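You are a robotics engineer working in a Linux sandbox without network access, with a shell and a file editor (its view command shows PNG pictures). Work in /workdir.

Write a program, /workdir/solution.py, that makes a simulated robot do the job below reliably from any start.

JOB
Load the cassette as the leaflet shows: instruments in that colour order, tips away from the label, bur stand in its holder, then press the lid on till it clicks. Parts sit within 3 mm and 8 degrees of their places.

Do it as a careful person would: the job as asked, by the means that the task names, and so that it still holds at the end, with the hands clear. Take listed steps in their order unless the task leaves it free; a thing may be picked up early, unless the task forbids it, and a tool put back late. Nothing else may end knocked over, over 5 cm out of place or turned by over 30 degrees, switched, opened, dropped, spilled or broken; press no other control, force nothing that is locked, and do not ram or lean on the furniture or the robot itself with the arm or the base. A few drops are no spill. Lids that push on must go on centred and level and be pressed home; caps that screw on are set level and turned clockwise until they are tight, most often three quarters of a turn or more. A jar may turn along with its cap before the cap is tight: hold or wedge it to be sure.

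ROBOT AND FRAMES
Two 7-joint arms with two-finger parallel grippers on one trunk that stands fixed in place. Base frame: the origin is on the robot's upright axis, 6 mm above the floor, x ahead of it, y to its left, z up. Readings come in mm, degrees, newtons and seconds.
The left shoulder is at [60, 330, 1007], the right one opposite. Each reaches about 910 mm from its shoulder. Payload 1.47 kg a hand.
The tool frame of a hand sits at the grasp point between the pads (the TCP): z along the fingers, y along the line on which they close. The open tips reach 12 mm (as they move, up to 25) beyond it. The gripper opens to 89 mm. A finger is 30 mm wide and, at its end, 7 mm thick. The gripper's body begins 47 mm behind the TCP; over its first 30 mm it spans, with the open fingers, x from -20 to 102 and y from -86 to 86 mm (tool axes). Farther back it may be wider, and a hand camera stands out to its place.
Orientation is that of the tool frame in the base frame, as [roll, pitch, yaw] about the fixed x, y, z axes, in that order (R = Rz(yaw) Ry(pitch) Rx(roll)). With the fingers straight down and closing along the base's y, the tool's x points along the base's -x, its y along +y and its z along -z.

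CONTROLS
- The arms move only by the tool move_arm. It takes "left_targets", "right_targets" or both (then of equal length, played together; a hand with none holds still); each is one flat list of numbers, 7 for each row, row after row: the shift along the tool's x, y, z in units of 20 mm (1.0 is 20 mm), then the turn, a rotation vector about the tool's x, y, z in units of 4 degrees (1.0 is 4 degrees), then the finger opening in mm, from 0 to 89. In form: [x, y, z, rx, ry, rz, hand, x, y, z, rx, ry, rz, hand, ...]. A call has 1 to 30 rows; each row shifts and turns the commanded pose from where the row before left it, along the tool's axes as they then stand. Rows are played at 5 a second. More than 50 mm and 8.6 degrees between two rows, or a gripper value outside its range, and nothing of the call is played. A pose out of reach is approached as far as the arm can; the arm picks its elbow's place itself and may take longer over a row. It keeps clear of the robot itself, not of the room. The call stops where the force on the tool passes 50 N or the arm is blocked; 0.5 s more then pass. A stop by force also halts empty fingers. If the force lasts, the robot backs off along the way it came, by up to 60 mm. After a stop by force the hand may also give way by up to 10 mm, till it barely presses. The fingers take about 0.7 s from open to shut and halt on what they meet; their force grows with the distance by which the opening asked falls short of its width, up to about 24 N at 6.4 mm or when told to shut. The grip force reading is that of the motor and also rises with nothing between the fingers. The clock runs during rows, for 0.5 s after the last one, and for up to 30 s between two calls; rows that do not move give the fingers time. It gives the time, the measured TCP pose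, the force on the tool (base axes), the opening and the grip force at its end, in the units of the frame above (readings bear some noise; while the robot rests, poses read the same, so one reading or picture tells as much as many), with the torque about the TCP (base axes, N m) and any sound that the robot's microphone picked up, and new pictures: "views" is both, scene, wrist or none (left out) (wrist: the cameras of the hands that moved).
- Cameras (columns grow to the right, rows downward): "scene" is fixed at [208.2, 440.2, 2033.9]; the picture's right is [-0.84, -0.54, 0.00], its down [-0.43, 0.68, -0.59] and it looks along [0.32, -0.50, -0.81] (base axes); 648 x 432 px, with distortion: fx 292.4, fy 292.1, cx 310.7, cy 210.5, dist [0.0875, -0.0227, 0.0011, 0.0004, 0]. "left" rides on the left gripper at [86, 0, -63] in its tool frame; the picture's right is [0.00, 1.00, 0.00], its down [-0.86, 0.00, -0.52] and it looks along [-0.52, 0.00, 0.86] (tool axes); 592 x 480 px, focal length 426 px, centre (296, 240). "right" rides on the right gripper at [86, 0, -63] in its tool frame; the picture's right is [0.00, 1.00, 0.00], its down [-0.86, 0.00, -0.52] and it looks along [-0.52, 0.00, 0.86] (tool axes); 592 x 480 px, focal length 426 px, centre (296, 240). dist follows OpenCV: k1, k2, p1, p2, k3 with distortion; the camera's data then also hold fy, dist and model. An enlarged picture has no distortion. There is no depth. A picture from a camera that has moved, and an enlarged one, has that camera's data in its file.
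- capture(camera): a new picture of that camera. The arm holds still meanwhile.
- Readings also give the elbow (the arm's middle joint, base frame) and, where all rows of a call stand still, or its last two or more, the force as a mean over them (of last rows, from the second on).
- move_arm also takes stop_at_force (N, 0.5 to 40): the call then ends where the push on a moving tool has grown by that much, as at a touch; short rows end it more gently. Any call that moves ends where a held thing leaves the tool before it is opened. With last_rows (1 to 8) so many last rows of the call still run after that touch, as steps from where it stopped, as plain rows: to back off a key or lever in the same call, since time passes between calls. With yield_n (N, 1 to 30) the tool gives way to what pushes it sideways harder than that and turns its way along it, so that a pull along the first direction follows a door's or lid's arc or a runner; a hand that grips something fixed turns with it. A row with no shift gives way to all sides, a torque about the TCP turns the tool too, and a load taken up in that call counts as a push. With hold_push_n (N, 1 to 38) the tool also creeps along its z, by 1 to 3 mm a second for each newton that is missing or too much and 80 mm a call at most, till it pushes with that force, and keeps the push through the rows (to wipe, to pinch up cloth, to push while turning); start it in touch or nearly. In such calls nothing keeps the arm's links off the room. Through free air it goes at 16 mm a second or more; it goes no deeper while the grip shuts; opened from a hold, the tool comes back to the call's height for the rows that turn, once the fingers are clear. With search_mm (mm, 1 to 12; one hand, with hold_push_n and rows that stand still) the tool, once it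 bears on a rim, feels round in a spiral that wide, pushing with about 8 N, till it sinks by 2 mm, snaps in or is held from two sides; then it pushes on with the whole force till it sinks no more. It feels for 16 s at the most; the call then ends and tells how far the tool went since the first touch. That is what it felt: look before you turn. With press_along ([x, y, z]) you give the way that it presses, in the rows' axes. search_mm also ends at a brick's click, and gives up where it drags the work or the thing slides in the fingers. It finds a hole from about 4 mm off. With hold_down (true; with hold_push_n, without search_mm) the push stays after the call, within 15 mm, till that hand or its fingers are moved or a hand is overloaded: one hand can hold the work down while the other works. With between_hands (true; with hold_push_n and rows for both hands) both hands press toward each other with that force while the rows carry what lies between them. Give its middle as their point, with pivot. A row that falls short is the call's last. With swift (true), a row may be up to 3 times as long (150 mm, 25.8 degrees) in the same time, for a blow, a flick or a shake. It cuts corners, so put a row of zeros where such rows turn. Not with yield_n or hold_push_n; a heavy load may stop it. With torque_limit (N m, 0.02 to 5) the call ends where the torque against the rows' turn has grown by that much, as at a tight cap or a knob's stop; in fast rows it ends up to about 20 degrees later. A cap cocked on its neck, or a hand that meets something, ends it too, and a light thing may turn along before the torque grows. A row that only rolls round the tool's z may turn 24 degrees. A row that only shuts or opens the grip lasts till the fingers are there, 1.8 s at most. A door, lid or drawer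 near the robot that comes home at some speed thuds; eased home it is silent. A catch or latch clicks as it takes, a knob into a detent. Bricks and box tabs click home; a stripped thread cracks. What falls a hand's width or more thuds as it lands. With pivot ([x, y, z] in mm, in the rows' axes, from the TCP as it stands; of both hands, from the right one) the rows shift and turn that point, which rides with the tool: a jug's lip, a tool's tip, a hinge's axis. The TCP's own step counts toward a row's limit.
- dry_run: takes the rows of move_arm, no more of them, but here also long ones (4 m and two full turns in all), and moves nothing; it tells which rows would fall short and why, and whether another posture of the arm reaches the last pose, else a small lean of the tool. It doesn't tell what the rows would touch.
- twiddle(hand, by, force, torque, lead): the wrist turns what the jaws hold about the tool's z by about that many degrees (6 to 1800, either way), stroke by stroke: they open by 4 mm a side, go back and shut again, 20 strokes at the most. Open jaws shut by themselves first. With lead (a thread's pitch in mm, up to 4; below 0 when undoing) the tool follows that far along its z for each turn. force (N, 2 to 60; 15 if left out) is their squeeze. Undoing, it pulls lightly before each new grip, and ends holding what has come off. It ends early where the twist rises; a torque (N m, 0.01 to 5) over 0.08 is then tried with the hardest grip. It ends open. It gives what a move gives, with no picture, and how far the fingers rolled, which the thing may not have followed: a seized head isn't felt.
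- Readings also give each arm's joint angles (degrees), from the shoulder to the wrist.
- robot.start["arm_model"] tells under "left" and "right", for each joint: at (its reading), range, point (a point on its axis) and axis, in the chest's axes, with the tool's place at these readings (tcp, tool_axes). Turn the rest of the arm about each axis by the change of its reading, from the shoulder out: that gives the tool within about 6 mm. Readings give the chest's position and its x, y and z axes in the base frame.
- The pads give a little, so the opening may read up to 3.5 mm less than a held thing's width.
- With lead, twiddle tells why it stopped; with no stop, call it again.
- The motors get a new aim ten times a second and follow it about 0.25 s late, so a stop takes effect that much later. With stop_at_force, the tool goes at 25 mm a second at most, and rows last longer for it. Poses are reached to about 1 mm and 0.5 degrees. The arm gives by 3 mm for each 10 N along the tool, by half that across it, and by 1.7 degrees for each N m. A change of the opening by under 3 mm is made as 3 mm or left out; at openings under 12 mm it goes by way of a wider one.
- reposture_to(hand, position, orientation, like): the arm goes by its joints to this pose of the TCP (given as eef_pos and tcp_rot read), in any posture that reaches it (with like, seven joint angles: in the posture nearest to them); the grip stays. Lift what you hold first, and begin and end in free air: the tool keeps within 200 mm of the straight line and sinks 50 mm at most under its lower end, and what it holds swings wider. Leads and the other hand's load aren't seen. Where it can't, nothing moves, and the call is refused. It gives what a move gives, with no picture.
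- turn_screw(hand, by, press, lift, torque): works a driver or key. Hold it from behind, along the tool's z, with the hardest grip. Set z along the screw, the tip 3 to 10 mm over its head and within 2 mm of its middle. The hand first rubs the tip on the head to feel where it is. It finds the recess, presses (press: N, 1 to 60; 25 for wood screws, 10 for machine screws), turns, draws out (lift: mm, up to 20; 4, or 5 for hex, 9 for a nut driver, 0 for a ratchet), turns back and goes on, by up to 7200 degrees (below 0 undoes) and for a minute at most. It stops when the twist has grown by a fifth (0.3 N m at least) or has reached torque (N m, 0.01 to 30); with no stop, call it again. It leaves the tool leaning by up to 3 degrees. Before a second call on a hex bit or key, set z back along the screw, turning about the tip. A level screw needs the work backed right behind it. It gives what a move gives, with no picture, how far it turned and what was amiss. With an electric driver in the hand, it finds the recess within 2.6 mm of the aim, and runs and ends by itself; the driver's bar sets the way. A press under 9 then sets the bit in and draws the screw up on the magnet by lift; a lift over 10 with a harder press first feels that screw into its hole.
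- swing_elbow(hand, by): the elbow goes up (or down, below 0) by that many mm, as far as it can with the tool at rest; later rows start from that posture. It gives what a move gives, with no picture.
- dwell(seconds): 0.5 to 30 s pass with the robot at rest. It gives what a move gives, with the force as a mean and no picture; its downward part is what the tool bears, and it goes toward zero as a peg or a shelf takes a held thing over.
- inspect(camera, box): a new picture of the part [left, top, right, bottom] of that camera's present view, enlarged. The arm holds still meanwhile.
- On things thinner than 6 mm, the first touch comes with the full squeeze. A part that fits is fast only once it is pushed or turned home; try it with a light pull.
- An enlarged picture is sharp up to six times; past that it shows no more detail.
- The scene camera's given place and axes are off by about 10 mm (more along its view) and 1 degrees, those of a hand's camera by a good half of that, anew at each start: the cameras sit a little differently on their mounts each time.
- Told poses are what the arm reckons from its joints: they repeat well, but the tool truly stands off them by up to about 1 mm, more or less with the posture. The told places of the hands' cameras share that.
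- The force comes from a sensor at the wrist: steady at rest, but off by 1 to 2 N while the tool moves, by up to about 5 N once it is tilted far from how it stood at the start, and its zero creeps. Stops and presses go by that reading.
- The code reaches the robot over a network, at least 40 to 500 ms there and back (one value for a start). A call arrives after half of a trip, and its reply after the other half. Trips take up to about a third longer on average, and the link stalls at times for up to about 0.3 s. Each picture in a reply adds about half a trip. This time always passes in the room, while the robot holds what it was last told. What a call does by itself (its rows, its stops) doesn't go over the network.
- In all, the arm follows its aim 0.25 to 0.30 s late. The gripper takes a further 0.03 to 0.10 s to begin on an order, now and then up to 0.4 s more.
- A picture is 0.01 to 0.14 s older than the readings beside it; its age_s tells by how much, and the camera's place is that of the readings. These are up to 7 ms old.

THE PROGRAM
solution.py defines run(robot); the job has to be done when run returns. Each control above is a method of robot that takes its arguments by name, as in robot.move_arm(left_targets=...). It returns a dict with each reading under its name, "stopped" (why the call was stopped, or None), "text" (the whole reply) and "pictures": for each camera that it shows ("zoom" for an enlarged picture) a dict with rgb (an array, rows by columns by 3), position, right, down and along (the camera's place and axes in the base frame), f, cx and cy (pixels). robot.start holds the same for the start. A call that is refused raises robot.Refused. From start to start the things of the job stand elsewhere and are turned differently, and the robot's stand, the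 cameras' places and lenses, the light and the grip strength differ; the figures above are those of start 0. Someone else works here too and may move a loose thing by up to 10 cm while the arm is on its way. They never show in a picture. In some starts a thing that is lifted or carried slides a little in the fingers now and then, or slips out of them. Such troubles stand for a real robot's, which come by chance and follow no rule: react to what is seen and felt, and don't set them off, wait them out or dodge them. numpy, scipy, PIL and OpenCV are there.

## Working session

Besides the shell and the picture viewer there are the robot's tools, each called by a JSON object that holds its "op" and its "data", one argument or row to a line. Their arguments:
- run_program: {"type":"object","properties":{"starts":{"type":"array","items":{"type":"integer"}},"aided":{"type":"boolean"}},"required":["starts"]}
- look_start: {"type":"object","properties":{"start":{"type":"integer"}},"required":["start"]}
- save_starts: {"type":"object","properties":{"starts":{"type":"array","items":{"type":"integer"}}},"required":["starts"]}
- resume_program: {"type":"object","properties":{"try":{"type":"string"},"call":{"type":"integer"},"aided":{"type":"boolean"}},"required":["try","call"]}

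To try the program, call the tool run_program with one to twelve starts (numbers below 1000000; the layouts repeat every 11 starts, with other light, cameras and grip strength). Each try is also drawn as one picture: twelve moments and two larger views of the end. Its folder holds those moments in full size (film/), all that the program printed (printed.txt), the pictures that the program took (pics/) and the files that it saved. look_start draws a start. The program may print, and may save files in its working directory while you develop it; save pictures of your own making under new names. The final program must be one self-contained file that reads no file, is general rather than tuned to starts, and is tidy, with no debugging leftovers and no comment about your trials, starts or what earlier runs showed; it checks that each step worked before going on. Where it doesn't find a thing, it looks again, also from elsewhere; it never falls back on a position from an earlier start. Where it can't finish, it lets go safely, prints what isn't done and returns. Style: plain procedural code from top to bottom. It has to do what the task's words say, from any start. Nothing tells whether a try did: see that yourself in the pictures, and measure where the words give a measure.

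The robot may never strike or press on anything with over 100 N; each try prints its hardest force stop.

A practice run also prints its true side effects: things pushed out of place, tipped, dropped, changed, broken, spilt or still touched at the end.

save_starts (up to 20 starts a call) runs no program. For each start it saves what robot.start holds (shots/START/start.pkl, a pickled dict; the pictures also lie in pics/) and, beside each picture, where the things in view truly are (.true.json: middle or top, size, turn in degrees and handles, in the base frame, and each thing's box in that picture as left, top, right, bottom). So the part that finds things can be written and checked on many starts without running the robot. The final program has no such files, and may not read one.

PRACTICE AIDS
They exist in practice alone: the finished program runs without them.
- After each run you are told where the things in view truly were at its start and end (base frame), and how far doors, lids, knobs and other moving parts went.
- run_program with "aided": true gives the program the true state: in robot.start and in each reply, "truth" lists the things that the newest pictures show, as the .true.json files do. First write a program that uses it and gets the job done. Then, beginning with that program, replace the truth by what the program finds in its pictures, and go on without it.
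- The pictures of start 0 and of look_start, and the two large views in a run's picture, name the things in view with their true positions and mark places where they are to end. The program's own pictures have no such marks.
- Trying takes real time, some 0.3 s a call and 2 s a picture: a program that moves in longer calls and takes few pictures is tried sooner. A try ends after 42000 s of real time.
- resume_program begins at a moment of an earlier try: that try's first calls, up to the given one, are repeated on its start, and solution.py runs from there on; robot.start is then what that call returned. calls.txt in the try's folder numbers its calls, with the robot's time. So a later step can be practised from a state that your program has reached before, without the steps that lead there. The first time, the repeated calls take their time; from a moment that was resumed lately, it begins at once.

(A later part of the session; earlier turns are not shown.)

```bash
cd /workdir/dev; cat parts/30_plates.py parts/40_parts.py
```

```text
# ---------------------------------------------------------------- seeing the cassette and its lid

def has_hole(name, places):
    column, middle_row = np.round(places[:, 0] / HOLE_PITCH), abs(places[:, 1]) < 1
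    blank = column > 6 if name == "cassette" else abs(column) < 4
    return (abs(column) <= 9) & ~(middle_row & blank)


def hole_places(columns=9):
    return grid(HOLE_PITCH * np.arange(-columns, columns + 1), HOLE_ROWS, [0])


def holes_of(name):
    return hole_places()[has_hole(name, hole_places())]


def strongest_rise(profiles, offsets):
    """Where each profile rises most steeply, and by how much a sample."""
    slopes = np.nan_to_num(np.gradient(profiles, axis=1), nan=-1)
    top, at = slopes.max(1), offsets[slopes.argmax(1)]
    weights = np.maximum(slopes - 0.6 * top[:, None], 0) * (abs(offsets - at[:, None]) < 1) + 1e-12
    return (weights * offsets).sum(1) / weights.sum(1), top


def measure_holes(picture, pose, places, reach):
    """Which of these places of a plate show a hole, and the pixels of the holes' middles."""
    offsets = np.linspace(-reach, reach, int(reach * 10) + 1)
    middles, found = places.copy(), np.ones(len(places), bool)
    halves = np.c_[np.full(len(places), 3.3), np.where(places[:, 1] == 0, 17.3, 8.3)]
    for axis, breadth, tolerance in ((0, 4, 1.3), (1, 0.8, 1.7)):
        along, across = np.eye(3)[axis], np.eye(3)[1 - axis]
        strip = offsets[:, None, None] * along + np.linspace(-breadth, breadth, 5)[:, None] * across
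        edges = []
        for side in (-1, 1):
            rims = middles + side * halves[:, axis, None] * along
            pixels = project(picture, pose, rims[:, None, None] + strip)
            at, slope = strongest_rise(side * sample(picture["grey"], pixels).mean(2), offsets)
            found &= slope > 0.5
            edges.append(at)
        found &= abs(edges[1] - edges[0]) < tolerance
        middles[:, axis] += (edges[0] + edges[1]) / 2
    return found, project(picture, pose, middles)


def fit_plate(name, picture, prior, spread):
    """Refine a plate's pose by its holes. Returns it with the holes that agree, and their pixels."""
    places, pose = holes_of(name), prior
    for reach in (3.5, 3, 2.5, 2):
        found, pixels = measure_holes(picture, pose, places, reach)
        pose = adjust(pose, prior, spread,
                      lambda trial: (project(picture, trial, places) - pixels)[found].ravel())
    found &= norm(project(picture, pose, places) - pixels, axis=1) < 2
    return pose, places[found], pixels[found]


def detect_plate(name, picture, heights, yaws=range(0, 180, 3)):
    """Search a picture for the cassette or the lid. Returns what fit_plate does, or None."""
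    template = np.zeros((604, 604), np.float32)
    for x, y, _ in holes_of(name):
        half = 14.2 if y == 0 else 5.2
        ends = [(int(302 + 2 * x), int(302 + 2 * (y + side * half))) for side in (-1, 1)]
        cv2.line(template, *ends, -1.0, 13)
    template = cv2.resize(template, (151, 151), interpolation=cv2.INTER_AREA)
    template -= cv2.GaussianBlur(template, (0, 0), 3)
    detail = picture["grey"] - cv2.GaussianBlur(picture["grey"], (0, 0), 7)
    detail /= np.sqrt(cv2.GaussianBlur(detail ** 2, (0, 0), 9)) + 5
    spread = np.array([30, 30, 30, 2, 2, 10] if name == "cassette" else [30, 30, 30, 10, 10, 10])
    for _ in range(2):
        pose = max((search(picture, detail, template, z, yaws) for z in heights),
                   key=lambda match: match[0])[1]
        pose = fit_plate(name, picture, pose, spread)[0]
        # The pattern repeats, so the holes at its ends tell which plate it is and how it lies.
        places = hole_places(16)
        seen = places[measure_holes(picture, pose, places, 2)[0]]
        readings = []
        for kind, turns in (("cassette", (0, 180)), ("lid", (0,))):
            for column, turn in itertools.product(range(-6, 7), turns):
                shift = twist(column * HOLE_PITCH, rz=turn)
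                strays = (~has_hole(kind, apply(inv(shift), seen))).sum()
                readings.append((strays + 1.5 * (kind == "cassette"), kind, shift))
        readings.sort(key=lambda option: option[0])
        first, second = [option for option in readings if option[1] == name][:2]
        if first is readings[0] and second[0] - first[0] >= 2 and len(seen) >= 30:
            return fit_plate(name, picture, pose @ first[2], spread)
        cover(picture, detail, pose, grid([-135, 135], [-95, 95], [0]))
    return None


# ---------------------------------------------------------------- seeing instruments and bur stand

def centre_of(name):
    """The middle of the part of a thing that is looked at, in its own frame."""
    return np.array([0, -21 if name in INSTRUMENTS else 0, 8 if name == "stand" else 0], float)


def corners_of(name):
    """Points whose hull is an instrument's handle or the bur stand's block."""
    ring = np.array([direction(angle) for angle in np.arange(5, 360, 10)])
    if name != "stand":
        return np.array([(r * a, y, r * b) for y, r in HANDLE[[0, 1, -2, -1]] for a, b in ring])
    inner = np.sign(ring) * (np.array(STAND_SIZE[:2]) / 2 - 3)
    layers = ((0, 3), (STAND_SIZE[2] - 1, 3), (STAND_SIZE[2], 2))
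    return np.array([(x, y, z) for z, r in layers for x, y in inner + r * ring])


def detect_part(name, picture, height):
    """The score and rough pose of the best match for a part whose middle is at this height."""
    y, x = abs(np.indices((85, 85)) - 42) * 2
    if name == "stand":
        inside = (x <= 10) & (y <= 22)
        beside, beyond = (abs(x - 24) <= 3) & (y <= 22), (abs(y - 37) <= 3) & (x <= 10)
    else:
        inside = (x <= 4) & (y <= 60)
        beside, beyond = (abs(x - 11) <= 2) & (y <= 60), (abs(y - 74) <= 7) & (x <= 4)
    template = inside / inside.sum() - 0.7 * beside / beside.sum() - 0.4 * beyond / beyond.sum()
    colour, best = colour_map(picture, name), (0, None)
    for _ in range(3):
        score, pose = search(picture, colour, template.astype(np.float32), height, range(0, 180, 3))
        if score < best[0] + 0.05:
            break
        pose = pose @ twist(*-centre_of(name))
        cover(picture, colour, pose, corners_of(name))
        pose, share = fit_part(name, [picture], pose, np.array([20, 20, 3, 1, 0.01, 20]), (10, 6, 4))
        if score * share > best[0]:
            best = (score * share, tip_first(name, [picture], pose))
    return best


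def outline(name, picture, pose):
    """Points on a part's outline as a picture sees it, and the outline's outward normals."""
    corners = corners_of(name)
    pixels = project(picture, pose, corners)
    ring = cv2.convexHull(pixels.astype(np.float32), returnPoints=False)[:, 0]
    ring = np.r_[ring, ring[0]]
    sides = np.diff(pixels[ring], axis=0)
    run = np.r_[0, np.cumsum(norm(sides, axis=1))]
    stations = np.linspace(0, run[-1], 240, endpoint=False)
    points = np.array([np.interp(stations, run, values) for values in corners[ring].T]).T
    if name != "stand":
        narrowing = np.interp(points[:, 1], *HANDLE[1:-1].T) / HANDLE[1, 1]
        points[:, ::2] *= narrowing[:, None]
        # The neck hides the far half of the handle's end.
        near = unit(apply(inv(pose), camera(picture)[:3, 3]) * [1, 0, 1])
        behind = np.minimum(points @ near, 0) * (points[:, 1] > HANDLE[-1, 0] - 0.01)
        points -= 2 * behind[:, None] * near
    along = unit(sides[np.clip(np.searchsorted(run, stations, "right") - 1, 0, len(sides) - 1)])
    return points, np.c_[along[:, 1], -along[:, 0]]


def behind_rims(picture, points):
    """Which points the cassette's wall or its holder's rim hides from the camera."""
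    to_cassette = inv(state["where"]["cassette"])
    points, eye = apply(to_cassette, points), apply(to_cassette, camera(picture)[:3, 3])
    hidden = np.zeros(len(points), bool)
    for middle, halves, top in (WALL, HOLDER):
        level = points + (eye - points) * np.maximum(top - points[:, 2:], 0) / (eye[2] - top)
        inside = [(abs(p[:, :2] - middle) < halves).all(1) for p in (points, level)]
        hidden |= inside[0] != inside[1]
    return hidden | (inside[0] & (points[:, 2] < top))


def measure_outline(name, picture, colour, free, pose, reach):
    """Outline points with their normals, the pixels where the colour ends, and which were found."""
    points, normals = outline(name, picture, pose)
    pixels = project(picture, pose, points)
    visible = sample(free, pixels + 4 * normals, 0) > 0.5
    visible &= ~behind_rims(picture, apply(pose, points))
    points, normals, pixels = points[visible], normals[visible], pixels[visible]
    offsets = np.arange(-reach - 4, reach + 4.1, 0.5)
    probes = pixels[:, None] + offsets[:, None] * normals[:, None]
    match = sample(colour, probes)
    fall = np.nan_to_num(match[:, :-12] - match[:, 12:])[:, 2:-2]
    rgb = np.dstack([sample(channel, probes) for channel in cv2.split(picture["balanced"])])
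    contrast = np.nan_to_num(norm(np.gradient(rgb, axis=1), axis=2))[:, 8:-8]
    offsets = offsets[8:-8]
    merit = np.maximum(fall, 0) * np.sqrt(contrast) * (1 - 0.3 * abs(offsets) / reach)
    rows, best = np.arange(len(merit)), merit.argmax(1)
    weights = np.maximum(contrast - 0.6 * contrast[rows, best, None], 0)
    weights = weights * (abs(offsets - offsets[best, None]) < 2.6) + 1e-12
    shift = (weights * offsets).sum(1) / weights.sum(1)
    return points, normals, pixels + shift[:, None] * normals, fall[rows, best] > 0.25


def fit_part(name, pictures, prior, spread, reaches=(24, 16, 10, 6, 4)):
    """Refine a part's pose by its outline. Returns it and the least share of outline found."""
    maps = [(picture, colour_map(picture, name), unhidden(picture)) for picture in pictures]

    def misses(trial):
        return [((project(picture, trial, points) - pixels) * normals).sum(1)[found]
                for picture, (points, normals, pixels, found) in zip(pictures, edges)]

    pose = prior
    for reach in reaches:
        edges = [measure_outline(name, *view, pose, reach) for view in maps]
        pose = adjust(pose, prior, spread, lambda trial: np.concatenate(misses(trial)))
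    shares = [np.exp(-(miss / 2) ** 2).sum() / max(len(edge[0]), 80)
              for miss, edge in zip(misses(pose), edges)]
    return pose, min(shares)


def end_for_end(pose):
    return pose @ twist(y=HANDLE[0, 0] + HANDLE[-1, 0], rz=180)


def neck_contrast(pictures, pose):
    """How clearly an instrument's steel neck shows beyond the handle."""
    ys, widths = np.meshgrid(np.linspace(45, 62, 18), np.linspace(-1, 1, 21))
    widths = widths * np.interp(ys, [42, 57], [5.5, 2.2])
    total = 0
    for picture in pictures:
        across = unit(np.cross([0, 1, 0], apply(inv(pose), camera(picture)[:3, 3])))
        points = ys[..., None] * [0, 1, 0] + widths[..., None] * across
        rises = np.diff(np.log(sample(picture["grey"], project(picture, pose, points)) + 20), axis=0)
        total += abs(np.median(np.nan_to_num(rises), axis=1)).sum()
    return total


def tip_first(name, pictures, pose):
    """An instrument's pose, turned round if its neck shows at the other end."""
    turned = end_for_end(pose)
    if name in INSTRUMENTS and neck_contrast(pictures, turned) > neck_contrast(pictures, pose):
        return turned
    return pose
```

```bash
cd /workdir/dev; cat parts/45_leaflet.py parts/50_looking.py parts/60_plan.py
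```

```text
# ---------------------------------------------------------------- reading the leaflet

def rainbow_spot(picture):
    """The pixel round which all the handle colours lie closest together."""
    nearness = [cv2.GaussianBlur(colour_map(picture, name), (0, 0), 25)
                for name in INSTRUMENTS if name != "black"]
    _, strength, _, spot = cv2.minMaxLoc(np.min(nearness, axis=0))
    return spot if strength > 0.001 else None


def colour_order(picture):
    """The colours of a row of eight upright bars from left to right, or None."""
    maps = cv2.resize(np.dstack([colour_map(picture, name) for name in INSTRUMENTS]),
                      None, fx=0.5, fy=0.5)
    height, width = maps.shape[:2]
    best = (0.3, None)
    for angle in range(-40, 41, 4):
        turning = cv2.getRotationMatrix2D((width / 2, height / 2), angle, 1)
        bars = np.array([cv2.dilate(cv2.blur(cv2.warpAffine(one, turning, (width, height)), (3, 61)),
                                    np.ones((1, 5), np.uint8))[40:-40:8] for one in cv2.split(maps)])
        bars = 2 * bars - bars.max(0) * 1.0 - 0.2 * (bars.sum(0) - bars)
        for pitch in np.arange(9, 28, 0.4):
            columns = np.arange(width - 8 * pitch)[:, None] + pitch * np.arange(8)
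            evidence = bars[:, :, columns.round().astype(int)]
            weakest = np.minimum(evidence.max(3).min(0), evidence.max(0).min(2))
            row, first = np.unravel_index(weakest.argmax(), weakest.shape)
            order = [INSTRUMENTS[i] for i in evidence[:, row, first].argmax(0)]
            if weakest.max() > best[0] and len(set(order)) == 8:
                best = (weakest.max(), order)
    return best[1]


def read_leaflet():
    """The colour order that the leaflet draws; in its drawing the holder is on the right."""
    behind = state["where"]["cassette"][1, 3]
    for lean, aside in itertools.product((50, 42), (0, -200, 200, -400, 400)):
        hand = nearer_hand([820, behind + aside])
        picture = overview(hand, [820, behind + aside], 1230, lean)
        spot = rainbow_spot(picture)
        if spot is None:
            continue
        left, top = np.clip(np.array(spot) - [99, 80], 0, [592 - 198, 480 - 160]).tolist()
        reply = call("inspect", camera=hand, box=[left, top, left + 198, top + 160])
        order = colour_order(prepare(reply["pictures"]["zoom"], hand))
        if order:
            return order
    raise RuntimeError("the leaflet cannot be read")


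# ---------------------------------------------------------------- going to look

def table_height():
    return state["where"]["cassette"][2, 3] - FLOOR_HEIGHT


def nearer_hand(point):
    return "left" if point[1] > 0 else "right"


def middle_of(name):
    return apply(state["where"][name], centre_of(name))


def over_cassette(point, margin=0):
    local = apply(inv(state["where"]["cassette"]), point)
    return bool((abs(local[:2]) < np.add(WALL[1], margin)).all())


def overview(hand, spot, height=1170, lean=31):
    """A picture from above a spot; with the usual lean the camera looks straight down."""
    eye = np.array([max(spot[0], 640), spot[1], height])
    pose = tool_pose(eye, bearing(eye - SHOULDER[hand]), lean) @ twist(*-CAMERA_AT)
    travel(hand, within_reach(hand, pose), OPEN)
    return look(hand)


def viewpoint(hand, orientation, target, distance):
    """The tool pose, clear of all on the table, that has a target in the middle of the view."""
    pose = frame(orientation[:3, :3], target) @ twist(*-(CAMERA_AT + distance * CAMERA_ALONG))
    rise = table_height() + 62 - lowest_point(pose, OPEN)
    return within_reach(hand, twist(z=max(rise, 0)) @ pose)


def stereo(hand, pose):
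    """A picture from beside a tool pose and one from the pose itself."""
    aside = [twist(*side * 60 * unit(pose[:2, 1])) @ pose for side in (-1, 1)]
    pictures = []
    for stop in (max(aside, key=lambda other: min(slack(hand, other), 120)), pose):
        travel(hand, within_reach(hand, stop), OPEN)
        pictures.append(look(hand))
    return pictures


def search_spots(name):
    """Where to look for a thing: where it was last, then all over the table."""
    spots = [(730, 0), (730, -280), (730, 280), (640, -130), (640, 150), (830, -150),
             (760, -500), (760, 500), (830, 150)]
    if name not in state["where"]:
        return spots
    last = middle_of(name)[:2]
    return [last] + sorted(spots, key=lambda spot: norm(spot - last))


def set_cassette(pose):
    """Note the cassette's pose. What lies in it goes along."""
    pose = twist(*pose[:3, 3], rz=bearing(pose[:, 0]))
    where = state["where"]
    if "cassette" in where:
        change = pose @ inv(where["cassette"])
        for name in [name for name in where if over_cassette(middle_of(name))]:
            where[name] = change @ where[name]
    where["cassette"] = pose


def find_cassette():
    for spot in search_spots("cassette"):
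        picture = overview(nearer_hand(spot), spot)
        seen = detect_plate("cassette", picture, np.arange(700, 810, 12))
        if seen:
            return set_cassette(seen[0])
    raise RuntimeError("the cassette is not to be seen")


def track_cassette(picture):
    """Refresh the cassette's pose from a close picture. False if it is no longer there."""
    before = state["where"]["cassette"]
    pose, holes, _ = fit_plate("cassette", picture, before, np.array([3, 3, 0.3, 0.02, 0.02, 1]))
    places = hole_places(12)
    seen = places[measure_holes(picture, pose, places, 2)[0]]
    if len(holes) < 9 or (~has_hole("cassette", seen)).sum() > 1:
        return False
    set_cassette(pose)
    return True


def sight(name, picture):
    """The score and rough pose of the best match for a thing in a picture."""
    if name == "lid":
        seen = detect_plate("lid", picture, table_height() + np.arange(14, 55, 10))
        return (1, seen[0]) if seen else (0, None)
    return detect_part(name, picture, table_height() + (12 if name == "stand" else 19))


def find(name):
    """Look for a thing from above, from more and more places until it is seen well."""
    best = (0.2, None)
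    for spot in search_spots(name):
        best = max(best, sight(name, overview(nearer_hand(spot), spot)), key=lambda one: one[0])
        if best[0] > 0.55:
            break
    if best[1] is None:
        raise RuntimeError(f"{title(name)} is not to be seen")
    state["where"][name] = best[1]


def examine(name, hand, orientation):
    """Measure a thing's pose from close by. False if it is not near where it was thought to be."""
    if name == "lid":
        travel(hand, viewpoint(hand, orientation, middle_of(name), 220), OPEN)
        picture = look(hand)
        yaws = bearing(state["where"][name][:, 0]) + np.arange(-6, 7, 3)
        seen = detect_plate(name, picture, middle_of(name)[2] + np.array([-5, 0, 5]), yaws)
        if seen:
            state["where"][name] = seen[0]
        return bool(seen)
    pictures = stereo(hand, viewpoint(hand, orientation, middle_of(name), 175))
    if over_cassette(middle_of(name), -10) and not track_cassette(pictures[1]):
        find_cassette()
        return False
    spread = np.array([20, 20, 20, 0.5, 0.5, 20] if name == "stand" else [20, 20, 20, 20, 0.01, 20])
    pose, share = fit_part(name, pictures, state["where"][name], spread)
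    if share < 0.7:
        other = detect_part(name, pictures[1], middle_of(name)[2])[1]
        if other is not None:
            pose, share = max((pose, share), fit_part(name, pictures, other, spread),
                              key=lambda fit: fit[1])
    pose, share = fit_part(name, pictures, tip_first(name, pictures, pose), spread, (6, 4))
    if share < 0.45:
        return False
    state["where"][name] = pose if name == "stand" else unrolled(pose)
    return True


def unrolled(pose):
    """An instrument's pose with its x axis level."""
    across = unit(np.cross(pose[:3, 1], UP))
    return frame(np.c_[across, pose[:3, 1], np.cross(across, pose[:3, 1])], pose[:3, 3])


def fit_mount(hand, views, felt=None):
    """Solve for how the camera sits on the hand, and for the cassette's pose."""
    def residuals(values):
        state["mount"][hand] = twist(*values[:6])
        pose = twist(*values[6:9], rz=values[9])
        misses = [(project(picture, pose, holes) - pixels).ravel() for picture, holes, pixels in views]
        height = [] if felt is None else [300 * (values[8] - felt)]
        return np.concatenate(misses + [values[:6] / 10, height])

    known = state["where"]["cassette"]
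    result = least_squares(residuals, np.r_[np.zeros(6), known[:3, 3], bearing(known[:, 0])])
    error = np.sqrt(np.mean(residuals(result.x) ** 2))
    if error < 1.5:
        set_cassette(twist(*result.x[6:9], rz=result.x[9]))
    else:
        state["mount"][hand] = np.eye(4)
    return error < 1.5


def feel_floor(hand):
    """The height at which the shut fingertips touch the cassette's floor, or None."""
    cassette = state["where"]["cassette"]
    poses = [cassette @ tool_pose([x, y, fingertip(0)], heading)
             for x in (-105, 105) for y in (-62, 62) for heading in (0, 180)]
    pose = max(poses, key=lambda one: min(slack(hand, one), 60) - abs(wrist_angle(hand, one)) / 10)
    if slack(hand, pose) < 8 or not travel(hand, within_reach(hand, twist(z=50) @ pose), 0):
        return None
    if not track_cassette(look(hand)):
        return None
    stopped_early = move(hand, (twist(z=6) @ pose, 5), stop_at_force=4)["stopped"]
    touched = not stopped_early and move(hand, (twist(z=-6) @ pose, 0.7), stop_at_force=3)["stopped"]
    height = tool(hand)[2, 3] - fingertip(0)
    move(hand, (twist(z=60) @ pose, 20))
    return height if touched else None


def calibrate(hand):
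    """Find how a hand's camera sits, from views all round the cassette and a touch on its floor."""
    for _ in range(3):
        cassette, views = state["where"]["cassette"], []
        outward = bearing(cassette[:3, 3] - SHOULDER[hand])
        for heading, lean in ((125, 3), (60, 26), (0, 10), (-60, 26), (-125, 3)):
            orientation = tool_pose([0, 0, 0], outward + SIDE[hand] * heading, lean)
            travel(hand, viewpoint(hand, orientation, cassette[:3, 3], 250), OPEN)
            picture = look(hand)
            seen = detect_plate("cassette", picture, cassette[2, 3] + np.arange(-30, 31, 6),
                                bearing(cassette[:, 0]) + np.arange(-3, 4, 3))
            if seen:
                views.append((picture, *seen[1:]))
        if len(views) >= 4 and fit_mount(hand, views) and fit_mount(hand, views, feel_floor(hand)):
            return
        find_cassette()
    raise RuntimeError(f"the {hand} camera cannot be calibrated")


def survey():
    """Find the instruments, the bur stand, the lid and the board that the instruments lie on."""
    pictures = {hand: overview(hand, (730, 270 * side)) for hand, side in SIDE.items()}
    for name in INSTRUMENTS + ["stand", "lid"]:
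        score, pose = sight(name, pictures["left" if name == "lid" else "right"])
        if score > 0.25:
            state["where"][name] = pose
        if score < 0.6:
            find(name)
    poses = np.array([state["where"][name] for name in INSTRUMENTS])
    along = np.median(poses[:, :2, 0] * np.sign(poses[:, :1, 0]), axis=0)
    middle = np.median(poses[:, :2, 3], axis=0)
    state["board"] = twist(*middle, table_height(), rz=bearing(along))


# ---------------------------------------------------------------- choosing a grasp

def kind_of(name):
    return "instrument" if name in INSTRUMENTS else name


def title(name):
    return {"stand": "the bur stand", "lid": "the lid"}.get(name, f"the {name} instrument")


def seat(name):
    """Where a thing belongs, in the cassette's frame."""
    if name in INSTRUMENTS:
        return twist(SLOTS[state["order"].index(name)], z=SEAT_HEIGHT["instrument"])
    return twist(*(HOLDER if name == "stand" else WALL)[0], SEAT_HEIGHT[name])


def balls(pose, points, radius):
    return np.c_[apply(pose, points), np.full(len(points), radius)]


def rim(middle, halves, heights):
    xs, ys = [np.linspace(-half, half, int(half / 2) + 2) for half in halves]
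    return np.r_[grid(xs, ys[[0, -1]], heights), grid(xs[[0, -1]], ys, heights)] + [*middle, 0]


def body(name, pose):
    """A thing's shape as balls: rows of x, y, z and radius."""
    if name == "cassette":
        return np.r_[balls(pose, rim(*WALL[:2], [4, 12, 20, WALL[2] - 1]), 1),
                     balls(pose, rim(*HOLDER[:2], [HOLDER[2] - 2.3]), 2.3),
                     balls(pose, grid(range(-130, 80, 4), [-30, 30], [6, 13.5]), 3.3)]
    if name == "board":
        return np.r_[balls(pose, rim((24, 0), (155, 105), [8]), 2.5),
                     balls(pose, grid(range(-122, 123, 4), [-30, 30], [11, 18.5]), 3.3)]
    if name == "lid":
        return np.r_[balls(pose, grid(range(-132, 133, 12), range(-90, 91, 12), [-6]), 7),
                     balls(pose, grid(range(-24, 25, 6), [0], [11]), 7)]
    if name == "stand":
        return balls(pose, grid([-7, 0, 7], range(-20, 21, 5), [5, 12, 20]), 5)
    return np.r_[balls(pose, grid([0], range(-78, 40, 4), [0]), 6),
                 balls(pose, grid([0], range(46, 83, 4), [0]), 3)]


def lowest_point(poses, gap):
    """The height of the lowest corner of the fingers at these tool poses."""
    corners = np.concatenate([grid([-half, half], [-gap / 2 - thick, gap / 2 + thick],
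                                   [fingertip(gap) - back]) for back, thick, half in FINGER])
    return (poses[..., 2, :3] @ corners.T).min(-1) + poses[..., 2, 3]


def grasps_for(kind):
    """The ways to hold a kind of thing: the tool's pose in its frame, widths and a cost."""
    if kind == "instrument":
        ways = itertools.product((90, 270), (0, 5, -5, 10, -10, 15, -15, 20, -20, 25, -25, 32, -32),
                                 (0, 6, -6, 12, -12, 18, -18, 25, 32, 40), (3, 5, 7, 9, 11),
                                 (0, -15, -30, -52, -68, 15, 28))
    elif kind == "stand":
        ways = itertools.product(np.add.outer([0, 90, 180, 270], [0, -12, 12]).ravel(), (0, 3, -3),
                                 range(-18, 55, 4), (7, 9, 12, 14), (0,))
    else:
        ways = itertools.product((0, 90, 180, 270), (0,), range(-18, 37, 3), (14,), (0,))
    grasps = []
    for heading, side, lean, bite, along in ways:
        width, top = {"instrument": (12, 0), "lid": (14, 18), "stand": (24, 16)}[kind]
        cost = (side / 14) ** 2 + (lean / 16) ** 2 + abs(along) / 20 + 2 * (along != 0)
        if kind == "stand":
            width = STAND_SIZE[1 - round(heading / 90) % 2]
            cost += 3 * (width > 30) + 8 * (heading % 90 != 0) + abs(side)
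        elif kind == "lid" and heading % 180:
            width, cost = 62, cost + 2
        elif kind == "instrument":
            cost += 0.8 * (heading == 270)
        slope = np.sin(np.radians(lean))
        cost += 0.25 * max(0, (6.5 if kind == "instrument" else 8.5) - bite + 9 * abs(slope)) ** 2
        # The point of the fingertip that is set over the grip moves toward its lower corner.
        anchor = -15 * np.clip(lean / 40, -1, 1)
        height = 15 * abs(slope) + anchor * slope - bite
        pose = (twist(0, along, top, rz=heading) @ twist(rx=side) @ twist(z=height, ry=-lean)
                @ twist(rx=180) @ twist(-anchor, 0, -fingertip(width)))
        spare = 5.5 if kind == "instrument" else 8 if heading % 90 == 0 else 20
        grasps.append({"pose": pose, "width": width, "gap": width + spare, "cost": cost,
                       "exact": heading % 90 == 0})
    return grasps


def reach_costs(hand, poses):
    spare, turn = slack(hand, twist(z=15) @ poses), abs(wrist_angle(hand, poses))
    housing = poses[:, 2, :3] @ grid([-20, 102], [-86, 86], [-47]).T + poses[:, 2, 3:]
    possible = (spare > 4) & (turn < WRIST_LIMIT) & (housing.min(1) > table_height() + 37)
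    return np.where(possible, np.maximum(12 - spare, 0) / 8 + np.maximum(turn - 120, 0) / 15, np.inf)


def clearance_cost(pose, gap, obstacles, floor):
    """Grows as the open fingers at a tool pose come close to other things."""
    x, y, z = apply(inv(pose), obstacles[:, :3]).T
    room = lowest_point(pose, gap) - floor + 1
    for back, thick, half in FINGER:
        outside = np.maximum([abs(x) - half, abs(y) - gap / 2 - thick, z - fingertip(gap) + back], 0)
        room = (norm(outside, axis=0) - obstacles[:, 3]).min(initial=room)
    return np.inf if room < 0 else 2 * max(0, 2.5 - room) ** 2


def surroundings(name, pose):
    """The balls of all else near a thing at a pose, and the height of the ground there."""
    others = dict(state["where"], board=state["board"])
    obstacles = np.concatenate([body(other, others[other]) for other in others if other != name])
    own = body(name, pose)
    floor = np.clip((own[:, 2] - own[:, 3]).min(), table_height(), table_height() + FLOOR_HEIGHT)
    return obstacles[norm(obstacles[:, :3] - apply(pose, centre_of(name)), axis=1) < 110], floor


def best_grasp(name, origin, target, exact=True, limit=40):
    """The cheapest (cost, hand, grasp) that works at both poses, or None."""
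    grasps = [grasp for grasp in state["grasps"][kind_of(name)] if grasp["exact"] or not exact]
    poses, costs = (np.array([grasp[key] for grasp in grasps]) for key in ("pose", "cost"))
    around = [(end, surroundings(name, end)) for end in (origin, target)]
    best = None
    for hand in SIDE:
        totals = costs + reach_costs(hand, origin @ poses) + reach_costs(hand, target @ poses)
        for failed_hand, failed in state["failed"]:
            difference = abs(origin @ poses - failed) * [60, 60, 60, 1]
            totals += 4 * (failed_hand == hand) * np.exp(-(difference.max((1, 2)) / 10) ** 2)
        for index in np.argsort(totals):
            if totals[index] >= limit:
                break
            grasp = grasps[index]
            cost = totals[index] + sum(clearance_cost(end @ grasp["pose"], grasp["gap"], *things)
                                       for end, things in around)
            if cost < limit:
                limit, best = cost, (cost, hand, grasp)
    return best


def in_the_way(name, pose):
    """The other loose things that take up the room of a part at this pose."""
    own, found = body(name, pose), []
    for other in set(INSTRUMENTS + ["stand"]) - {name}:
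        theirs = body(other, state["where"][other])
        gaps = norm(own[:, None, :2] - theirs[:, :2], axis=2) - own[:, 3:] - theirs[:, 3]
        if gaps.min() < 1:
            found.append(other)
    return sorted(found)


def rests(name):
    """Free places where a part can be put down to take it anew."""
    if name == "lid":
        return []
    if name == "stand":
        places = [twist(z=4 - BOARD_SEAT_HEIGHT) @ notch @ twist(y=y, rz=turn)
                  for notch in list(state["notches"].values())[::2]
                  for y in (-67, 67) for turn in range(0, 360, 45)]
    else:
        slots = [state["where"]["cassette"] @ seat(other) for other in INSTRUMENTS]
        places = [notch @ twist(rz=turn)
                  for notch in list(state["notches"].values()) + slots for turn in (0, 180)]
    return [place for place in places if not in_the_way(name, place)]


def plan(name):
    """The next move of a thing as (hand, grasp, target): to its seat, or to a rest on the way."""
    origin, goal = state["where"][name], state["where"]["cassette"] @ seat(name)
    goals = [goal] if name in INSTRUMENTS else [goal, goal @ twist(rz=180)]
    lowest, chosen = 60, None
    if name == "lid" or not in_the_way(name, goal):
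        for target in goals:
            direct = best_grasp(name, origin, target, limit=lowest)
            if direct:
                lowest, chosen = direct[0], (*direct[1:], target)
    detour = 7 + 5 * state["rested"].count(name)
    for rest in rests(name) if lowest > detour + 1 else []:
        first = best_grasp(name, origin, rest, exact=False, limit=lowest - detour)
        for target in goals if first else []:
            second = best_grasp(name, rest, target, limit=lowest - detour - first[0])
            if second:
                lowest, chosen = first[0] + detour + second[0], (*first[1:], rest)
    return chosen
```

```bash
cd /workdir/dev; cat parts/70_handle.py parts/80_job.py; for f in build.py wrap.py trace.txt ed.py ld.py tl.py mont.py ev.py; do echo "#### $f"; cat $f; done
```

```text
# ---------------------------------------------------------------- picking up and putting down

def holding(hand, grasp):
    return abs(reading(hand, "finger_gap") - grasp["width"]) < 4


def withdraw(hand):
    """Draw the fingers back along their length, then up."""
    back = state["aim"][hand] @ twist(z=-18)
    rise = max(10, table_height() + 60 - lowest_point(back, state["gap"][hand]))
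    move(hand, (back, 5), (within_reach(hand, twist(z=rise) @ back), 20))


def raised(name, hand, pose, hold):
    """The tool pose that holds a thing above a pose, high enough to be carried."""
    own = body(name, pose)
    lowest = min((own[:, 2] - own[:, 3]).min(), lowest_point(pose @ hold, 12) + 3)
    rise = max(table_height() + CARRY_HEIGHT - lowest, 20)
    return within_reach(hand, twist(z=rise) @ pose @ hold, 3)


def pick_up(name, hand, grasp):
    """Grip a thing and lift it. Tells whether it is in the hand."""
    origin = state["where"][name]
    pose = origin @ grasp["pose"]
    above = within_reach(hand, twist(z=22) @ pose @ twist(z=-22), 2)
    arrived = travel(hand, above, grasp["gap"])
    if arrived:
        reply = move(hand, (pose @ twist(z=-22), 5), (pose @ twist(z=-5), 4), (pose, 2),
                     stop_at_force=4)
        arrived = not reply["stopped"] and is_at(hand, pose)
    if arrived:
        set_gap(hand, 0, rows=4)
    if not (arrived and holding(hand, grasp)):
        state["failed"].append((hand, pose))
        set_gap(hand, grasp["gap"])
        withdraw(hand)
        return False
    move(hand, (twist(z=12) @ pose, 3), (raised(name, hand, origin, grasp["pose"]), 10))
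    return holding(hand, grasp)


def seen_hold(name, picture, hold):
    """The tool's pose in a held thing's frame, allowing for a slide between the pads."""
    return hold


def lower(name, hand, target, hold):
    """Lower a held thing until it bears, feeling round for its seat. Tells whether it sits."""
    shifts = [(0, 0), (1, 0), (-1, 0), (2, 0), (-2, 0)]
    if name not in INSTRUMENTS:
        shifts = [(0, 0)] + [1.5 * direction(angle) for angle in (90, 270, 0, 180, 45, 135, 225, 315)]
    clear = 13 if name == "lid" else 9
    if move(hand, (twist(z=clear) @ target @ hold, 4), stop_at_force=4)["stopped"]:
        return False
    for shift in shifts:
        pose = target @ twist(*shift) @ hold
        if any(shift):
            move(hand, (twist(z=clear) @ pose, 3))
        reply = move(hand, (twist(z=-3) @ pose, 0.9), stop_at_force=3)
        if reading(hand, "finger_gap") < 6:
            return False
        if tool(hand)[2, 3] - pose[2, 3] < 2.5:
            return bool(reply["stopped"]) or name != "lid"
    return False


def let_go(name, hand, grasp, hold):
    state["where"][name] = tool(hand) @ inv(hold)
    set_gap(hand, grasp["width"] + (4.5 if name in INSTRUMENTS else 7), rows=4)
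    withdraw(hand)


def follow_cassette(hand):
    """Find the cassette again with a thing in the hand, by looking from higher up."""
    here = state["aim"][hand]
    for distance in (300, 400):
        travel(hand, viewpoint(hand, here, middle_of("cassette"), distance))
        seen = detect_plate("cassette", look(hand), [middle_of("cassette")[2]])
        if seen:
            set_cassette(seen[0])
            return True
    return False


def carry(name, hand, grasp, target):
    """Take the held thing to a target and let it go; if it finds no seat there, take it back.

    Returns False if it left the fingers on the way.
    """
    origin, hold = state["where"][name], grasp["pose"]
    local = inv(state["where"]["cassette"]) @ target if over_cassette(target[:3, 3]) else None
    for _ in range(3):
        arrived = travel(hand, raised(name, hand, target, hold))
        if not (arrived and holding(hand, grasp)):
            break
        picture = look(hand)
        hold = seen_hold(name, picture, hold)
        if local is not None:
            in_view = name == "lid" or track_cassette(picture)
            if not (in_view or follow_cassette(hand)):
                break
            target = state["where"]["cassette"] @ local
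            if not np.isfinite(reach_costs(hand, (target @ hold)[None])[0]) and not in_view:
                break
            if not in_view:
                continue
        if lower(name, hand, target, hold):
            let_go(name, hand, grasp, hold)
            return True
        if name == "lid":
            break
    if holding(hand, grasp):
        state["failed"].append((hand, origin @ grasp["pose"]))
        move(hand, (raised(name, hand, tool(hand) @ inv(hold), hold), 10))
        travel(hand, raised(name, hand, origin, hold))
    if not holding(hand, grasp):
        state["where"][name] = tool(hand) @ inv(hold)
        withdraw(hand)
        return False
    move(hand, (twist(z=8) @ origin @ hold, 4), (twist(z=-3) @ origin @ hold, 1), stop_at_force=4)
    let_go(name, hand, grasp, hold)
    find_cassette()
    return True


# ---------------------------------------------------------------- the job

def misplacement(name):
    """How far a thing is from its seat, in mm; two degrees count as one mm."""
    error = inv(state["where"]["cassette"] @ seat(name)) @ state["where"][name]
    if name in INSTRUMENTS:
        angle = np.degrees(np.arccos(np.clip(error[1, 1], -1, 1)))
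    else:
        angle = min(norm(turn_of(error @ twist(rz=turn))) for turn in (0, 180))
    return max(norm(error[:3, 3] * [0.7, 1, 0.6]), angle / 2)


def put_in_place(name):
    """Move a thing until it is seen to sit in its place."""
    seen_from = None
    for attempt in range(14):
        if seen_from and misplacement(name) < (3 if name == "lid" else 1.8 + attempt / 15):
            state["failed"], state["rested"] = [], []
            return
        step = plan(name)
        if step is None:
            raise RuntimeError(f"{title(name)} cannot be gripped where it lies")
        hand, grasp, target = step
        pose = state["where"][name] @ grasp["pose"]
        # A thing is gripped only right after a look from where the hand will come down on it.
        if seen_from and seen_from[0] == hand and is_near(seen_from[1], pose):
            seen_from = None
            if not (pick_up(name, hand, grasp) and carry(name, hand, grasp, target)):
                call("dwell", seconds=1)
                find(name)
                continue
            if misplacement(name) > 10:
                state["rested"].append(name)
            pose = state["where"][name] @ grasp["pose"]
        if examine(name, hand, pose):
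            seen_from = (hand, pose)
            note_notch(name)
        else:
            seen_from = None
            find(name)
    raise RuntimeError(f"{title(name)} does not come to sit in its place")


def is_near(pose, other):
    difference = inv(pose) @ other
    return norm(difference[:3, 3]) < 75 and norm(turn_of(difference)) < 40


def note_notch(name):
    """Keep the place of an instrument that lies in the board's rack, as a rest for later."""
    if name in INSTRUMENTS and name not in state["notches"]:
        pose = state["where"][name]
        local = inv(state["board"]) @ pose
        lined_up = abs(local[1, 1]) > 0.998 and abs(local[1, 3]) < 6 and abs(local[0, 3]) < 125
        if lined_up and abs(local[2, 3] - BOARD_SEAT_HEIGHT) < 3:
            state["notches"][name] = twist(*pose[:3, 3], rz=bearing(pose[:, 0]))


def astray():
    """The parts that a view of the whole cassette does not show in their places."""
    hand = nearer_hand(middle_of("cassette"))
    for _ in range(2):
        cassette = state["where"]["cassette"]
        views = [viewpoint(hand, cassette @ tool_pose([0, 0, 0], heading, 20), cassette[:3, 3], 280)
                 for heading in (90, 270)]
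        pictures = stereo(hand, min(views, key=lambda view: abs(wrist_angle(hand, view))))
        if track_cassette(pictures[1]):
            break
        find_cassette()
    names = []
    for name in state["order"] + ["stand"]:
        pose, share = fit_part(name, pictures, state["where"][name],
                               np.array([5, 5, 0.2, 0.1, 0.01, 5]), (8, 6, 4))
        if share > 0.45:
            state["where"][name] = pose
        if share <= 0.45 or misplacement(name) > 2.2:
            names.append(name)
    return names


def press_lid():
    """Press on the lid's handle with shut fingers. Tells whether it was heard to click."""
    top = state["where"]["lid"] @ twist(z=18)
    hand = nearer_hand(top[:3, 3])
    outward = bearing(top[:3, 3] - SHOULDER[hand])
    for lean in range(0, 30, 2):
        pose = tool_pose(top[:3, 3], outward, lean) @ twist(15 * (lean > 0), 0, -fingertip(0))
        if slack(hand, pose) > 10:
            break
    travel(hand, within_reach(hand, twist(z=30) @ pose), 0)
    move(hand, (twist(z=5) @ pose, 5), (twist(z=-3) @ pose, 1), stop_at_force=4)
    if abs(tool(hand)[2, 3] - pose[2, 3]) < 4:
        for force in (20, 38):
            move(hand, *[(state["aim"][hand], 1)] * 12, hold_push_n=force,
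                 press_along=(-pose[2, :3]).tolist())
    state["aim"][hand] = tool(hand)
    travel(hand, within_reach(hand, twist(z=50) @ pose))
    return state["clicked"]


def do_job(remaining):
    for hand in SIDE:
        unfold(hand)
    find_cassette()
    for hand in SIDE:
        calibrate(hand)
    state["order"] = read_leaflet()
    survey()
    for name in state["order"] + ["stand"]:
        put_in_place(name)
        remaining.remove(name)
    for name in astray():
        put_in_place(name)
    for _ in range(3):
        put_in_place("lid")
        if press_lid():
            remaining.remove("lid")
            return
    raise RuntimeError("the lid does not click")


def run(robot):
    state.clear()
    state.update(robot=robot, reading=dict(robot.start), where={}, notches={}, failed=[], rested=[],
                 clicked=False, gap={hand: OPEN for hand in SIDE},
                 mount={hand: np.eye(4) for hand in SIDE},
                 grasps={kind: grasps_for(kind) for kind in SEAT_HEIGHT})
    state["aim"] = {hand: tool(hand) for hand in SIDE}
    remaining = INSTRUMENTS + ["stand", "lid"]
    try:
        do_job(remaining)
        print("The cassette is loaded and its lid has clicked home.")
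    except (RuntimeError, robot.Refused) as trouble:
        print(f"Stopped: {trouble}. Not done: {', '.join(title(name) for name in remaining)}.")
    for hand in SIDE:
        park(hand)
#### build.py
import sys,glob,os
D=os.path.dirname(os.path.abspath(__file__))
src=''.join(open(f).read() for f in sorted(glob.glob(D+'/parts/*.py'))).rstrip()+'\n'
open(D+'/sol.py','w').write(src)
if 'lib' in sys.argv: sys.exit()
if 'final' not in sys.argv:
    for f in sys.argv[1:]: src+='\n\n'+open(f).read()
    src+='\nTRACE=%r\n'%open(D+'/trace.txt').read().split()+open(D+'/wrap.py').read()
open(D+'/../solution.py','w').write(src)
#### wrap.py


# ======== development wrapper ========
import pickle as _pk, time as _tm, traceback as _tb
_LOG=[]
import builtins as _bi
def print(*a):
    with open('trace.txt','a') as _f: _bi.print(*a,file=_f)
    if not str(a[0]).startswith('#'): _bi.print(*a)
class _Rec:
    def __init__(s,r): s._r=r; s.start=r.start; s.Refused=r.Refused
    def __getattr__(s,n):
        def f(**k):
            try: rep=getattr(s._r,n)(**k)
            except s._r.Refused as e:
                _LOG.append((n,k,str(e)));print('#%d REFUSED'%len(_LOG),n,str(e)[:200]);raise
            d=dict(rep);d['pictures']={c:dict(p,rgb=cv2.imencode('.png',p['rgb'])[1]) for c,p in (rep.get('pictures') or {}).items()}
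            _LOG.append((n,k,d))
            if rep.get('stopped') or rep.get('heard'): print('#%d t=%.0f'%(len(_LOG),rep['t']),n,'STOP',str(rep.get('stopped'))[:60],'HEARD',rep.get('heard'))
            return rep
        return f
def _fmt(v):
    if isinstance(v,np.ndarray):
        if v.shape==(4,4): return '<'+' '.join('%.1f'%x for x in np.r_[v[:3,3],Rotation.from_matrix(v[:3,:3]).as_euler('yxz',degrees=True)])+'>'
        return str(np.round(v,2).tolist()) if v.size<=8 else 'arr'
    if isinstance(v,dict): return 'pic' if 'rgb' in v else '{'+', '.join(f'{k}:{_fmt(x)}' for k,x in v.items())+'}'
    if isinstance(v,(list,tuple)): return '('+', '.join(_fmt(x) for x in v[:9])+')'
    if isinstance(v,(float,np.floating)): return '%.2f'%v
    return str(v)
_DEPTH=[0]
def _trace(name):
    g=globals()
    if name not in g: return
    f=g[name]
    def w(*a,**k):
        _DEPTH[0]+=1;t=_tm.process_time()
        try: r=f(*a,**k)
        finally: _DEPTH[0]-=1
        print('#%d'%len(_LOG),' '*_DEPTH[0]+name,' '.join(x for x in a if isinstance(x,str)),'->',_fmt(r),'[%.1fs]'%(_tm.process_time()-t));return r
    g[name]=w
for _n in TRACE: _trace(_n)
_run=run
def run(robot):
    try:
        _run(_Rec(robot))
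        if robot.start.get('truth'): _Rec(robot).capture(camera='scene')
    except Exception: print(_tb.format_exc())
    finally:
        print('END t',state['reading']['t'],'calls',len(_LOG),'cpu',round(_tm.process_time()))
        if not getattr(robot,'replaying',False) is True: _pk.dump((robot.start,_LOG),open('log.pkl','wb'));_pk.dump({k:state.get(k) for k in('where','mount','order','board','notches')},open('state.pkl','wb'))
#### trace.txt
find_cassette fit_mount feel_floor read_leaflet survey sight find examine track_cassette plan pick_up lower carry misplacement astray press_lid seen_hold follow_cassette
#### ed.py
import glob
def sub(a,b,n=1):
    hits=[f for f in glob.glob('/workdir/dev/parts/*.py') if a in open(f).read()]
    assert len(hits)==1 or (n==0 and hits),(len(hits),a)
    for f in hits:
        s=open(f).read();assert n==0 or s.count(a)==n,(s.count(a),a);open(f,'w').write(s.replace(a,b))
def fn(name,text):
    import re
    for f in glob.glob('/workdir/dev/parts/*.py'):
        s=open(f).read();m=re.search(r'^def %s\(.*?(?=^def |^# ---|\Z)'%name,s,re.S|re.M)
        if m: open(f,'w').write(s[:m.start()]+(text.strip('\n')+'\n\n\n' if text else '')+s[m.end():]);return
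    raise KeyError(name)
#### ld.py
import pickle,cv2,numpy as np,glob,sys,json,re
from mont import mont
np.set_printoptions(precision=2,suppress=True,linewidth=170)
def rundirs(pat): return sorted(glob.glob(f'/workdir/runs/{pat}*' if '_' not in pat else f'/workdir/runs/{pat}'),key=lambda d:[int(x) for x in re.findall(r'\d+',d)])
def load(d):
    start,L=pickle.load(open(d+'/log.pkl','rb'))
    for n,k,r in L:
        if isinstance(r,dict):
            for p in r['pictures'].values(): p['rgb']=cv2.imdecode(p['rgb'],1)
    return start,L
def pics(d):
    start,L=load(d);R=dict(start);out=[]
    for i,(n,k,r) in enumerate(L):
        if isinstance(r,dict):
            R.update(r);out+=[(i+1,k,dict(R),p) for p in r['pictures'].values()]
    return out
def lab(rgb,t):
    m=np.ascontiguousarray(rgb[...,::-1]);cv2.putText(m,str(t),(5,24),0,.9,(0,0,255),2);return m
#### tl.py
import subprocess,sys,time
subprocess.run([sys.executable,'/workdir/dev/build.py','lib'])
from ld import *
from sol import *
import sol
state['mount']={h:np.eye(4) for h in SIDE}
def show(T): return np.r_[T[:3,3],Rotation.from_matrix(T[:3,:3]).as_euler('yxz',degrees=True)]
def prep(k,r,p):
    state['reading']=r;return prepare(p,k['camera'])
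def truths(d):
    start,L=load(d);T={}
    for r in [start]+[r for n,k,r in L]:
        if isinstance(r,dict):
            for t in r.get('truth') or []: T[short(t['name'])]=t
    return T
def short(n): return {'open':'cassette','cassette':'lid','gold':'stand','white':'board','filling':'leaflet'}.get(n.split()[0],'tray' if 'lid board' in n else n.split()[0])
def old(run):
    out=[]
    for l in pickle.load(open(f'/workdir/runs/{run}_start2/log.pkl','rb')):
        h=l['hand'];state['reading']={h+'_eef_pos':l['pose'][0],h+'_tcp_rot':Rotation.from_matrix(l['pose'][1]).as_euler('xyz',degrees=True),h+'_finger_gap':l['gap']}
        out.append(dict(prepare(l['pic'],h),tag=l['tag'],truth={short(t['name']):t for t in l['truth'] or []}))
    state['mount']={'left':twist(2.09,-2.77,-.35,-.37,-.4,-1.16),'right':twist(.5,1.9,1.4,-.14,.19,-.65)}
    return out
def rect(pic,T,w,h,s=2,img=None):
    u,v=np.meshgrid(np.arange(-w,w,1/s),np.arange(h,-h,-1/s));uv=project(pic,T,np.dstack([u,v,0*u])).astype('f4')
    return cv2.remap(pic['rgb'] if img is None else img,uv,None,cv2.INTER_CUBIC)
def dots(m,uv,c=(0,255,0),s=1,r=1):
    for p in np.reshape(uv,(-1,2)):
        if np.isfinite(p).all() and abs(p).max()<5000: cv2.circle(m,tuple(np.round(((p+.5)*s-.5)*16).astype(int).tolist()),16*r,c,-1,cv2.LINE_AA,4)
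    return m
#### mont.py
import sys,cv2,numpy as np
def mont(ims,cols,out,scale=1):
    h=max(m.shape[0] for m in ims);w=max(m.shape[1] for m in ims)
    rows=(len(ims)+cols-1)//cols
    M=np.zeros((rows*h,cols*w,3),np.uint8)
    for i,m in enumerate(ims):
        if m.ndim==2:m=cv2.cvtColor(m,cv2.COLOR_GRAY2BGR)
        M[i//cols*h:i//cols*h+m.shape[0],i%cols*w:i%cols*w+m.shape[1]]=m
    if scale!=1:M=cv2.resize(M,None,fx=scale,fy=scale,interpolation=cv2.INTER_AREA if scale<1 else cv2.INTER_CUBIC)
    cv2.imwrite(out,M)
if __name__=='__main__':
    a=sys.argv[1:];flip=False
    if a[0]=='-r':flip=True;a=a[1:]
    ims=[]
    for f in a[2:]:
        m=cv2.imread(f)
        if flip:m=np.ascontiguousarray(m[::-1,::-1])
        cv2.putText(m,f.split('/')[-1],(5,18),0,.6,(0,0,255),2);ims.append(m)
    mont(ims,int(a[1]),a[0])
#### ev.py
from tl import *
HALF=dict(blue=0,yellow=.5,green=.5,orange=1.5,red=2,purple=2,pink=.5,black=.5)
order='blue yellow green orange red purple pink black'.split()
for d in rundirs(sys.argv[1]):
    try: start,L=pickle.load(open(d+'/log.pkl','rb'))
    except Exception as e: print(d,e);continue
    S=pickle.load(open(d+'/state.pkl','rb'));T={};rel={};ev=[];F=0
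    for i,(n,k,r) in enumerate(L):
        if not isinstance(r,dict): ev.append(f'#{i+1}REF');continue
        tr={short(t['name']):t for t in r.get('truth') or []};T.update(tr)
        for m in tr:
            if 'cassette' in T: rel[m]=(tr[m],T['cassette'])
        if r.get('stopped') and 'left the tool' in r['stopped']: ev.append(f'#{i+1}DROP')
        if r.get('heard'): ev.append(f'#{i+1}{r["heard"]}')
    o=d.split('/')[-1]
    for m in order+['stand','lid']:
        if m not in rel: continue
        t,c=rel[m];my=bearing(S['where']['cassette'][:,0]);yaw=my if abs(wrap(my-c['yaw']))<.8 else c['yaw']
        C=twist(*c['centre'],rz=yaw);p=apply(inv(C),t['centre'])-([-108+25*order.index(m),-HALF[m],2] if m in order else [105,0,2] if m=='stand' else [0,0,22])
        dy=wrap(t['yaw']-yaw);dy=dy if m in order else wrap(2*dy)/2
        o+=f" {m[:3]}({p[0]:.1f},{p[1]:.1f},{p[2]:.0f};{dy:.0f},{t['tilt']})"+('!!' if norm(p)>2.5 or abs(dy)>5 or t['tilt']>7 else '')
    print(o,*ev,'|',open(d+'/trace.txt').read().strip().split('\n')[-1])
```

```bash
cd /workdir/dev; sed -i "s/or t\['tilt'\]>7/or abs(t['tilt']-(90 if m in order else 0))>7/; s/{dy:.0f},{t\['tilt'\]})/{dy:.0f},{t['tilt']-(90 if m in order else 0):.0f})/" ev.py; python3 ev.py 009; ls ../runs/009*; tail -45 ../runs/009*/trace.txt | cut -c1-200
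```

```text
009_start3 blu(0.1,-0.3,-1;-0,0) yel(-0.6,0.8,-1;1,0) gre(-0.3,1.9,-1;-0,0) ora(-0.5,-0.5,0;-0,0) red(-0.5,2.0,0;-0,0) pur(0.2,-1.1,0;-0,0) pin(-0.2,0.3,0;-0,0) bla(0.4,0.4,0;-0,0) sta(-1.2,-0.1,1;-0,0) lid(-320.8,-79.1,-20;-75,0)!! | END t 606.2 calls 292 cpu 80
calls.txt
film
film.png
log.pkl
pics
printed.txt
solution.py
state.pkl
trace.txt
#207 examine stand right -> True [0.2s]
#207 misplacement stand -> 237.24 [0.0s]
#207 plan stand -> (right, {pose:<0.1 -0.0 31.0 -174.0 0.0 -0.0>, width:50, gap:58, cost:3.19, exact:True}, <658.2 -192.1 756.2 0.0 0.0 -110.8>) [0.0s]
#211 pick_up stand right -> True [0.0s]
#213  seen_hold stand -> <0.1 -0.0 31.0 -174.0 0.0 -0.0> [0.0s]
#213  track_cassette  -> True [0.0s]
#215 t=418 move_arm STOP stopped in row 9 (right hand): the force on the tool changed HEARD None
#217 t=423 move_arm STOP stopped in row 13 (right hand): the force on the tool change HEARD None
#217  lower stand right -> True [0.0s]
#219 carry stand right -> True [0.1s]
#219 misplacement stand -> 0.69 [0.0s]
#223  track_cassette  -> True [0.0s]
#223 examine stand right -> True [0.2s]
#223 misplacement stand -> 2.72 [0.0s]
#223 plan stand -> (right, {pose:<0.0 -0.0 32.1 -178.0 0.0 -0.0>, width:50, gap:58, cost:3.84, exact:True}, <658.4 -191.9 756.1 0.0 0.0 -110.8>) [0.1s]
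#227 pick_up stand right -> True [0.0s]
#229  seen_hold stand -> <0.0 -0.0 32.1 -178.0 0.0 -0.0> [0.0s]
#229  track_cassette  -> True [0.0s]
#231 t=446 move_arm STOP stopped in row 8 (right hand): the force on the tool changed HEARD None
#233 t=449 move_arm STOP stopped in row 8 (right hand): the force on the tool changed HEARD None
#235 t=452 move_arm STOP stopped in row 8 (right hand): the force on the tool changed HEARD None
#237 t=456 move_arm STOP stopped in row 6 (right hand): the force on the tool changed HEARD None
#239 t=460 move_arm STOP stopped in row 10 (right hand): the force on the tool change HEARD None
#241 t=465 move_arm STOP stopped in row 8 (right hand): the force on the tool changed HEARD None
#243 t=469 move_arm STOP stopped in row 12 (right hand): the force on the tool change HEARD None
#243  lower stand right -> True [0.1s]
#245 carry stand right -> True [0.1s]
#245 misplacement stand -> 1.76 [0.0s]
#249  track_cassette  -> True [0.0s]
#249 examine stand right -> True [0.2s]
#249 misplacement stand -> 2.68 [0.0s]
#249 plan stand -> (right, {pose:<-0.0 -0.0 32.1 178.0 0.0 -0.0>, width:50, gap:58, cost:3.84, exact:True}, <658.0 -191.9 755.9 0.0 0.0 -110.8>) [0.1s]
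#253 pick_up stand right -> True [0.0s]
#255  seen_hold stand -> <-0.0 -0.0 32.1 178.0 0.0 -0.0> [0.0s]
#255  track_cassette  -> True [0.0s]
#257 t=496 move_arm STOP stopped in row 10 (right hand): the force on the tool change HEARD None
#257  lower stand right -> True [0.0s]
#259 carry stand right -> True [0.1s]
#259 misplacement stand -> 1.45 [0.0s]
#263  track_cassette  -> True [0.0s]
#263 examine stand right -> True [0.2s]
#263 misplacement stand -> 1.30 [0.0s]
#267  track_cassette  -> False [0.0s]
Stopped: the cassette is not to be seen. Not done: the lid.
END t 606.2 calls 292 cpu 80
```

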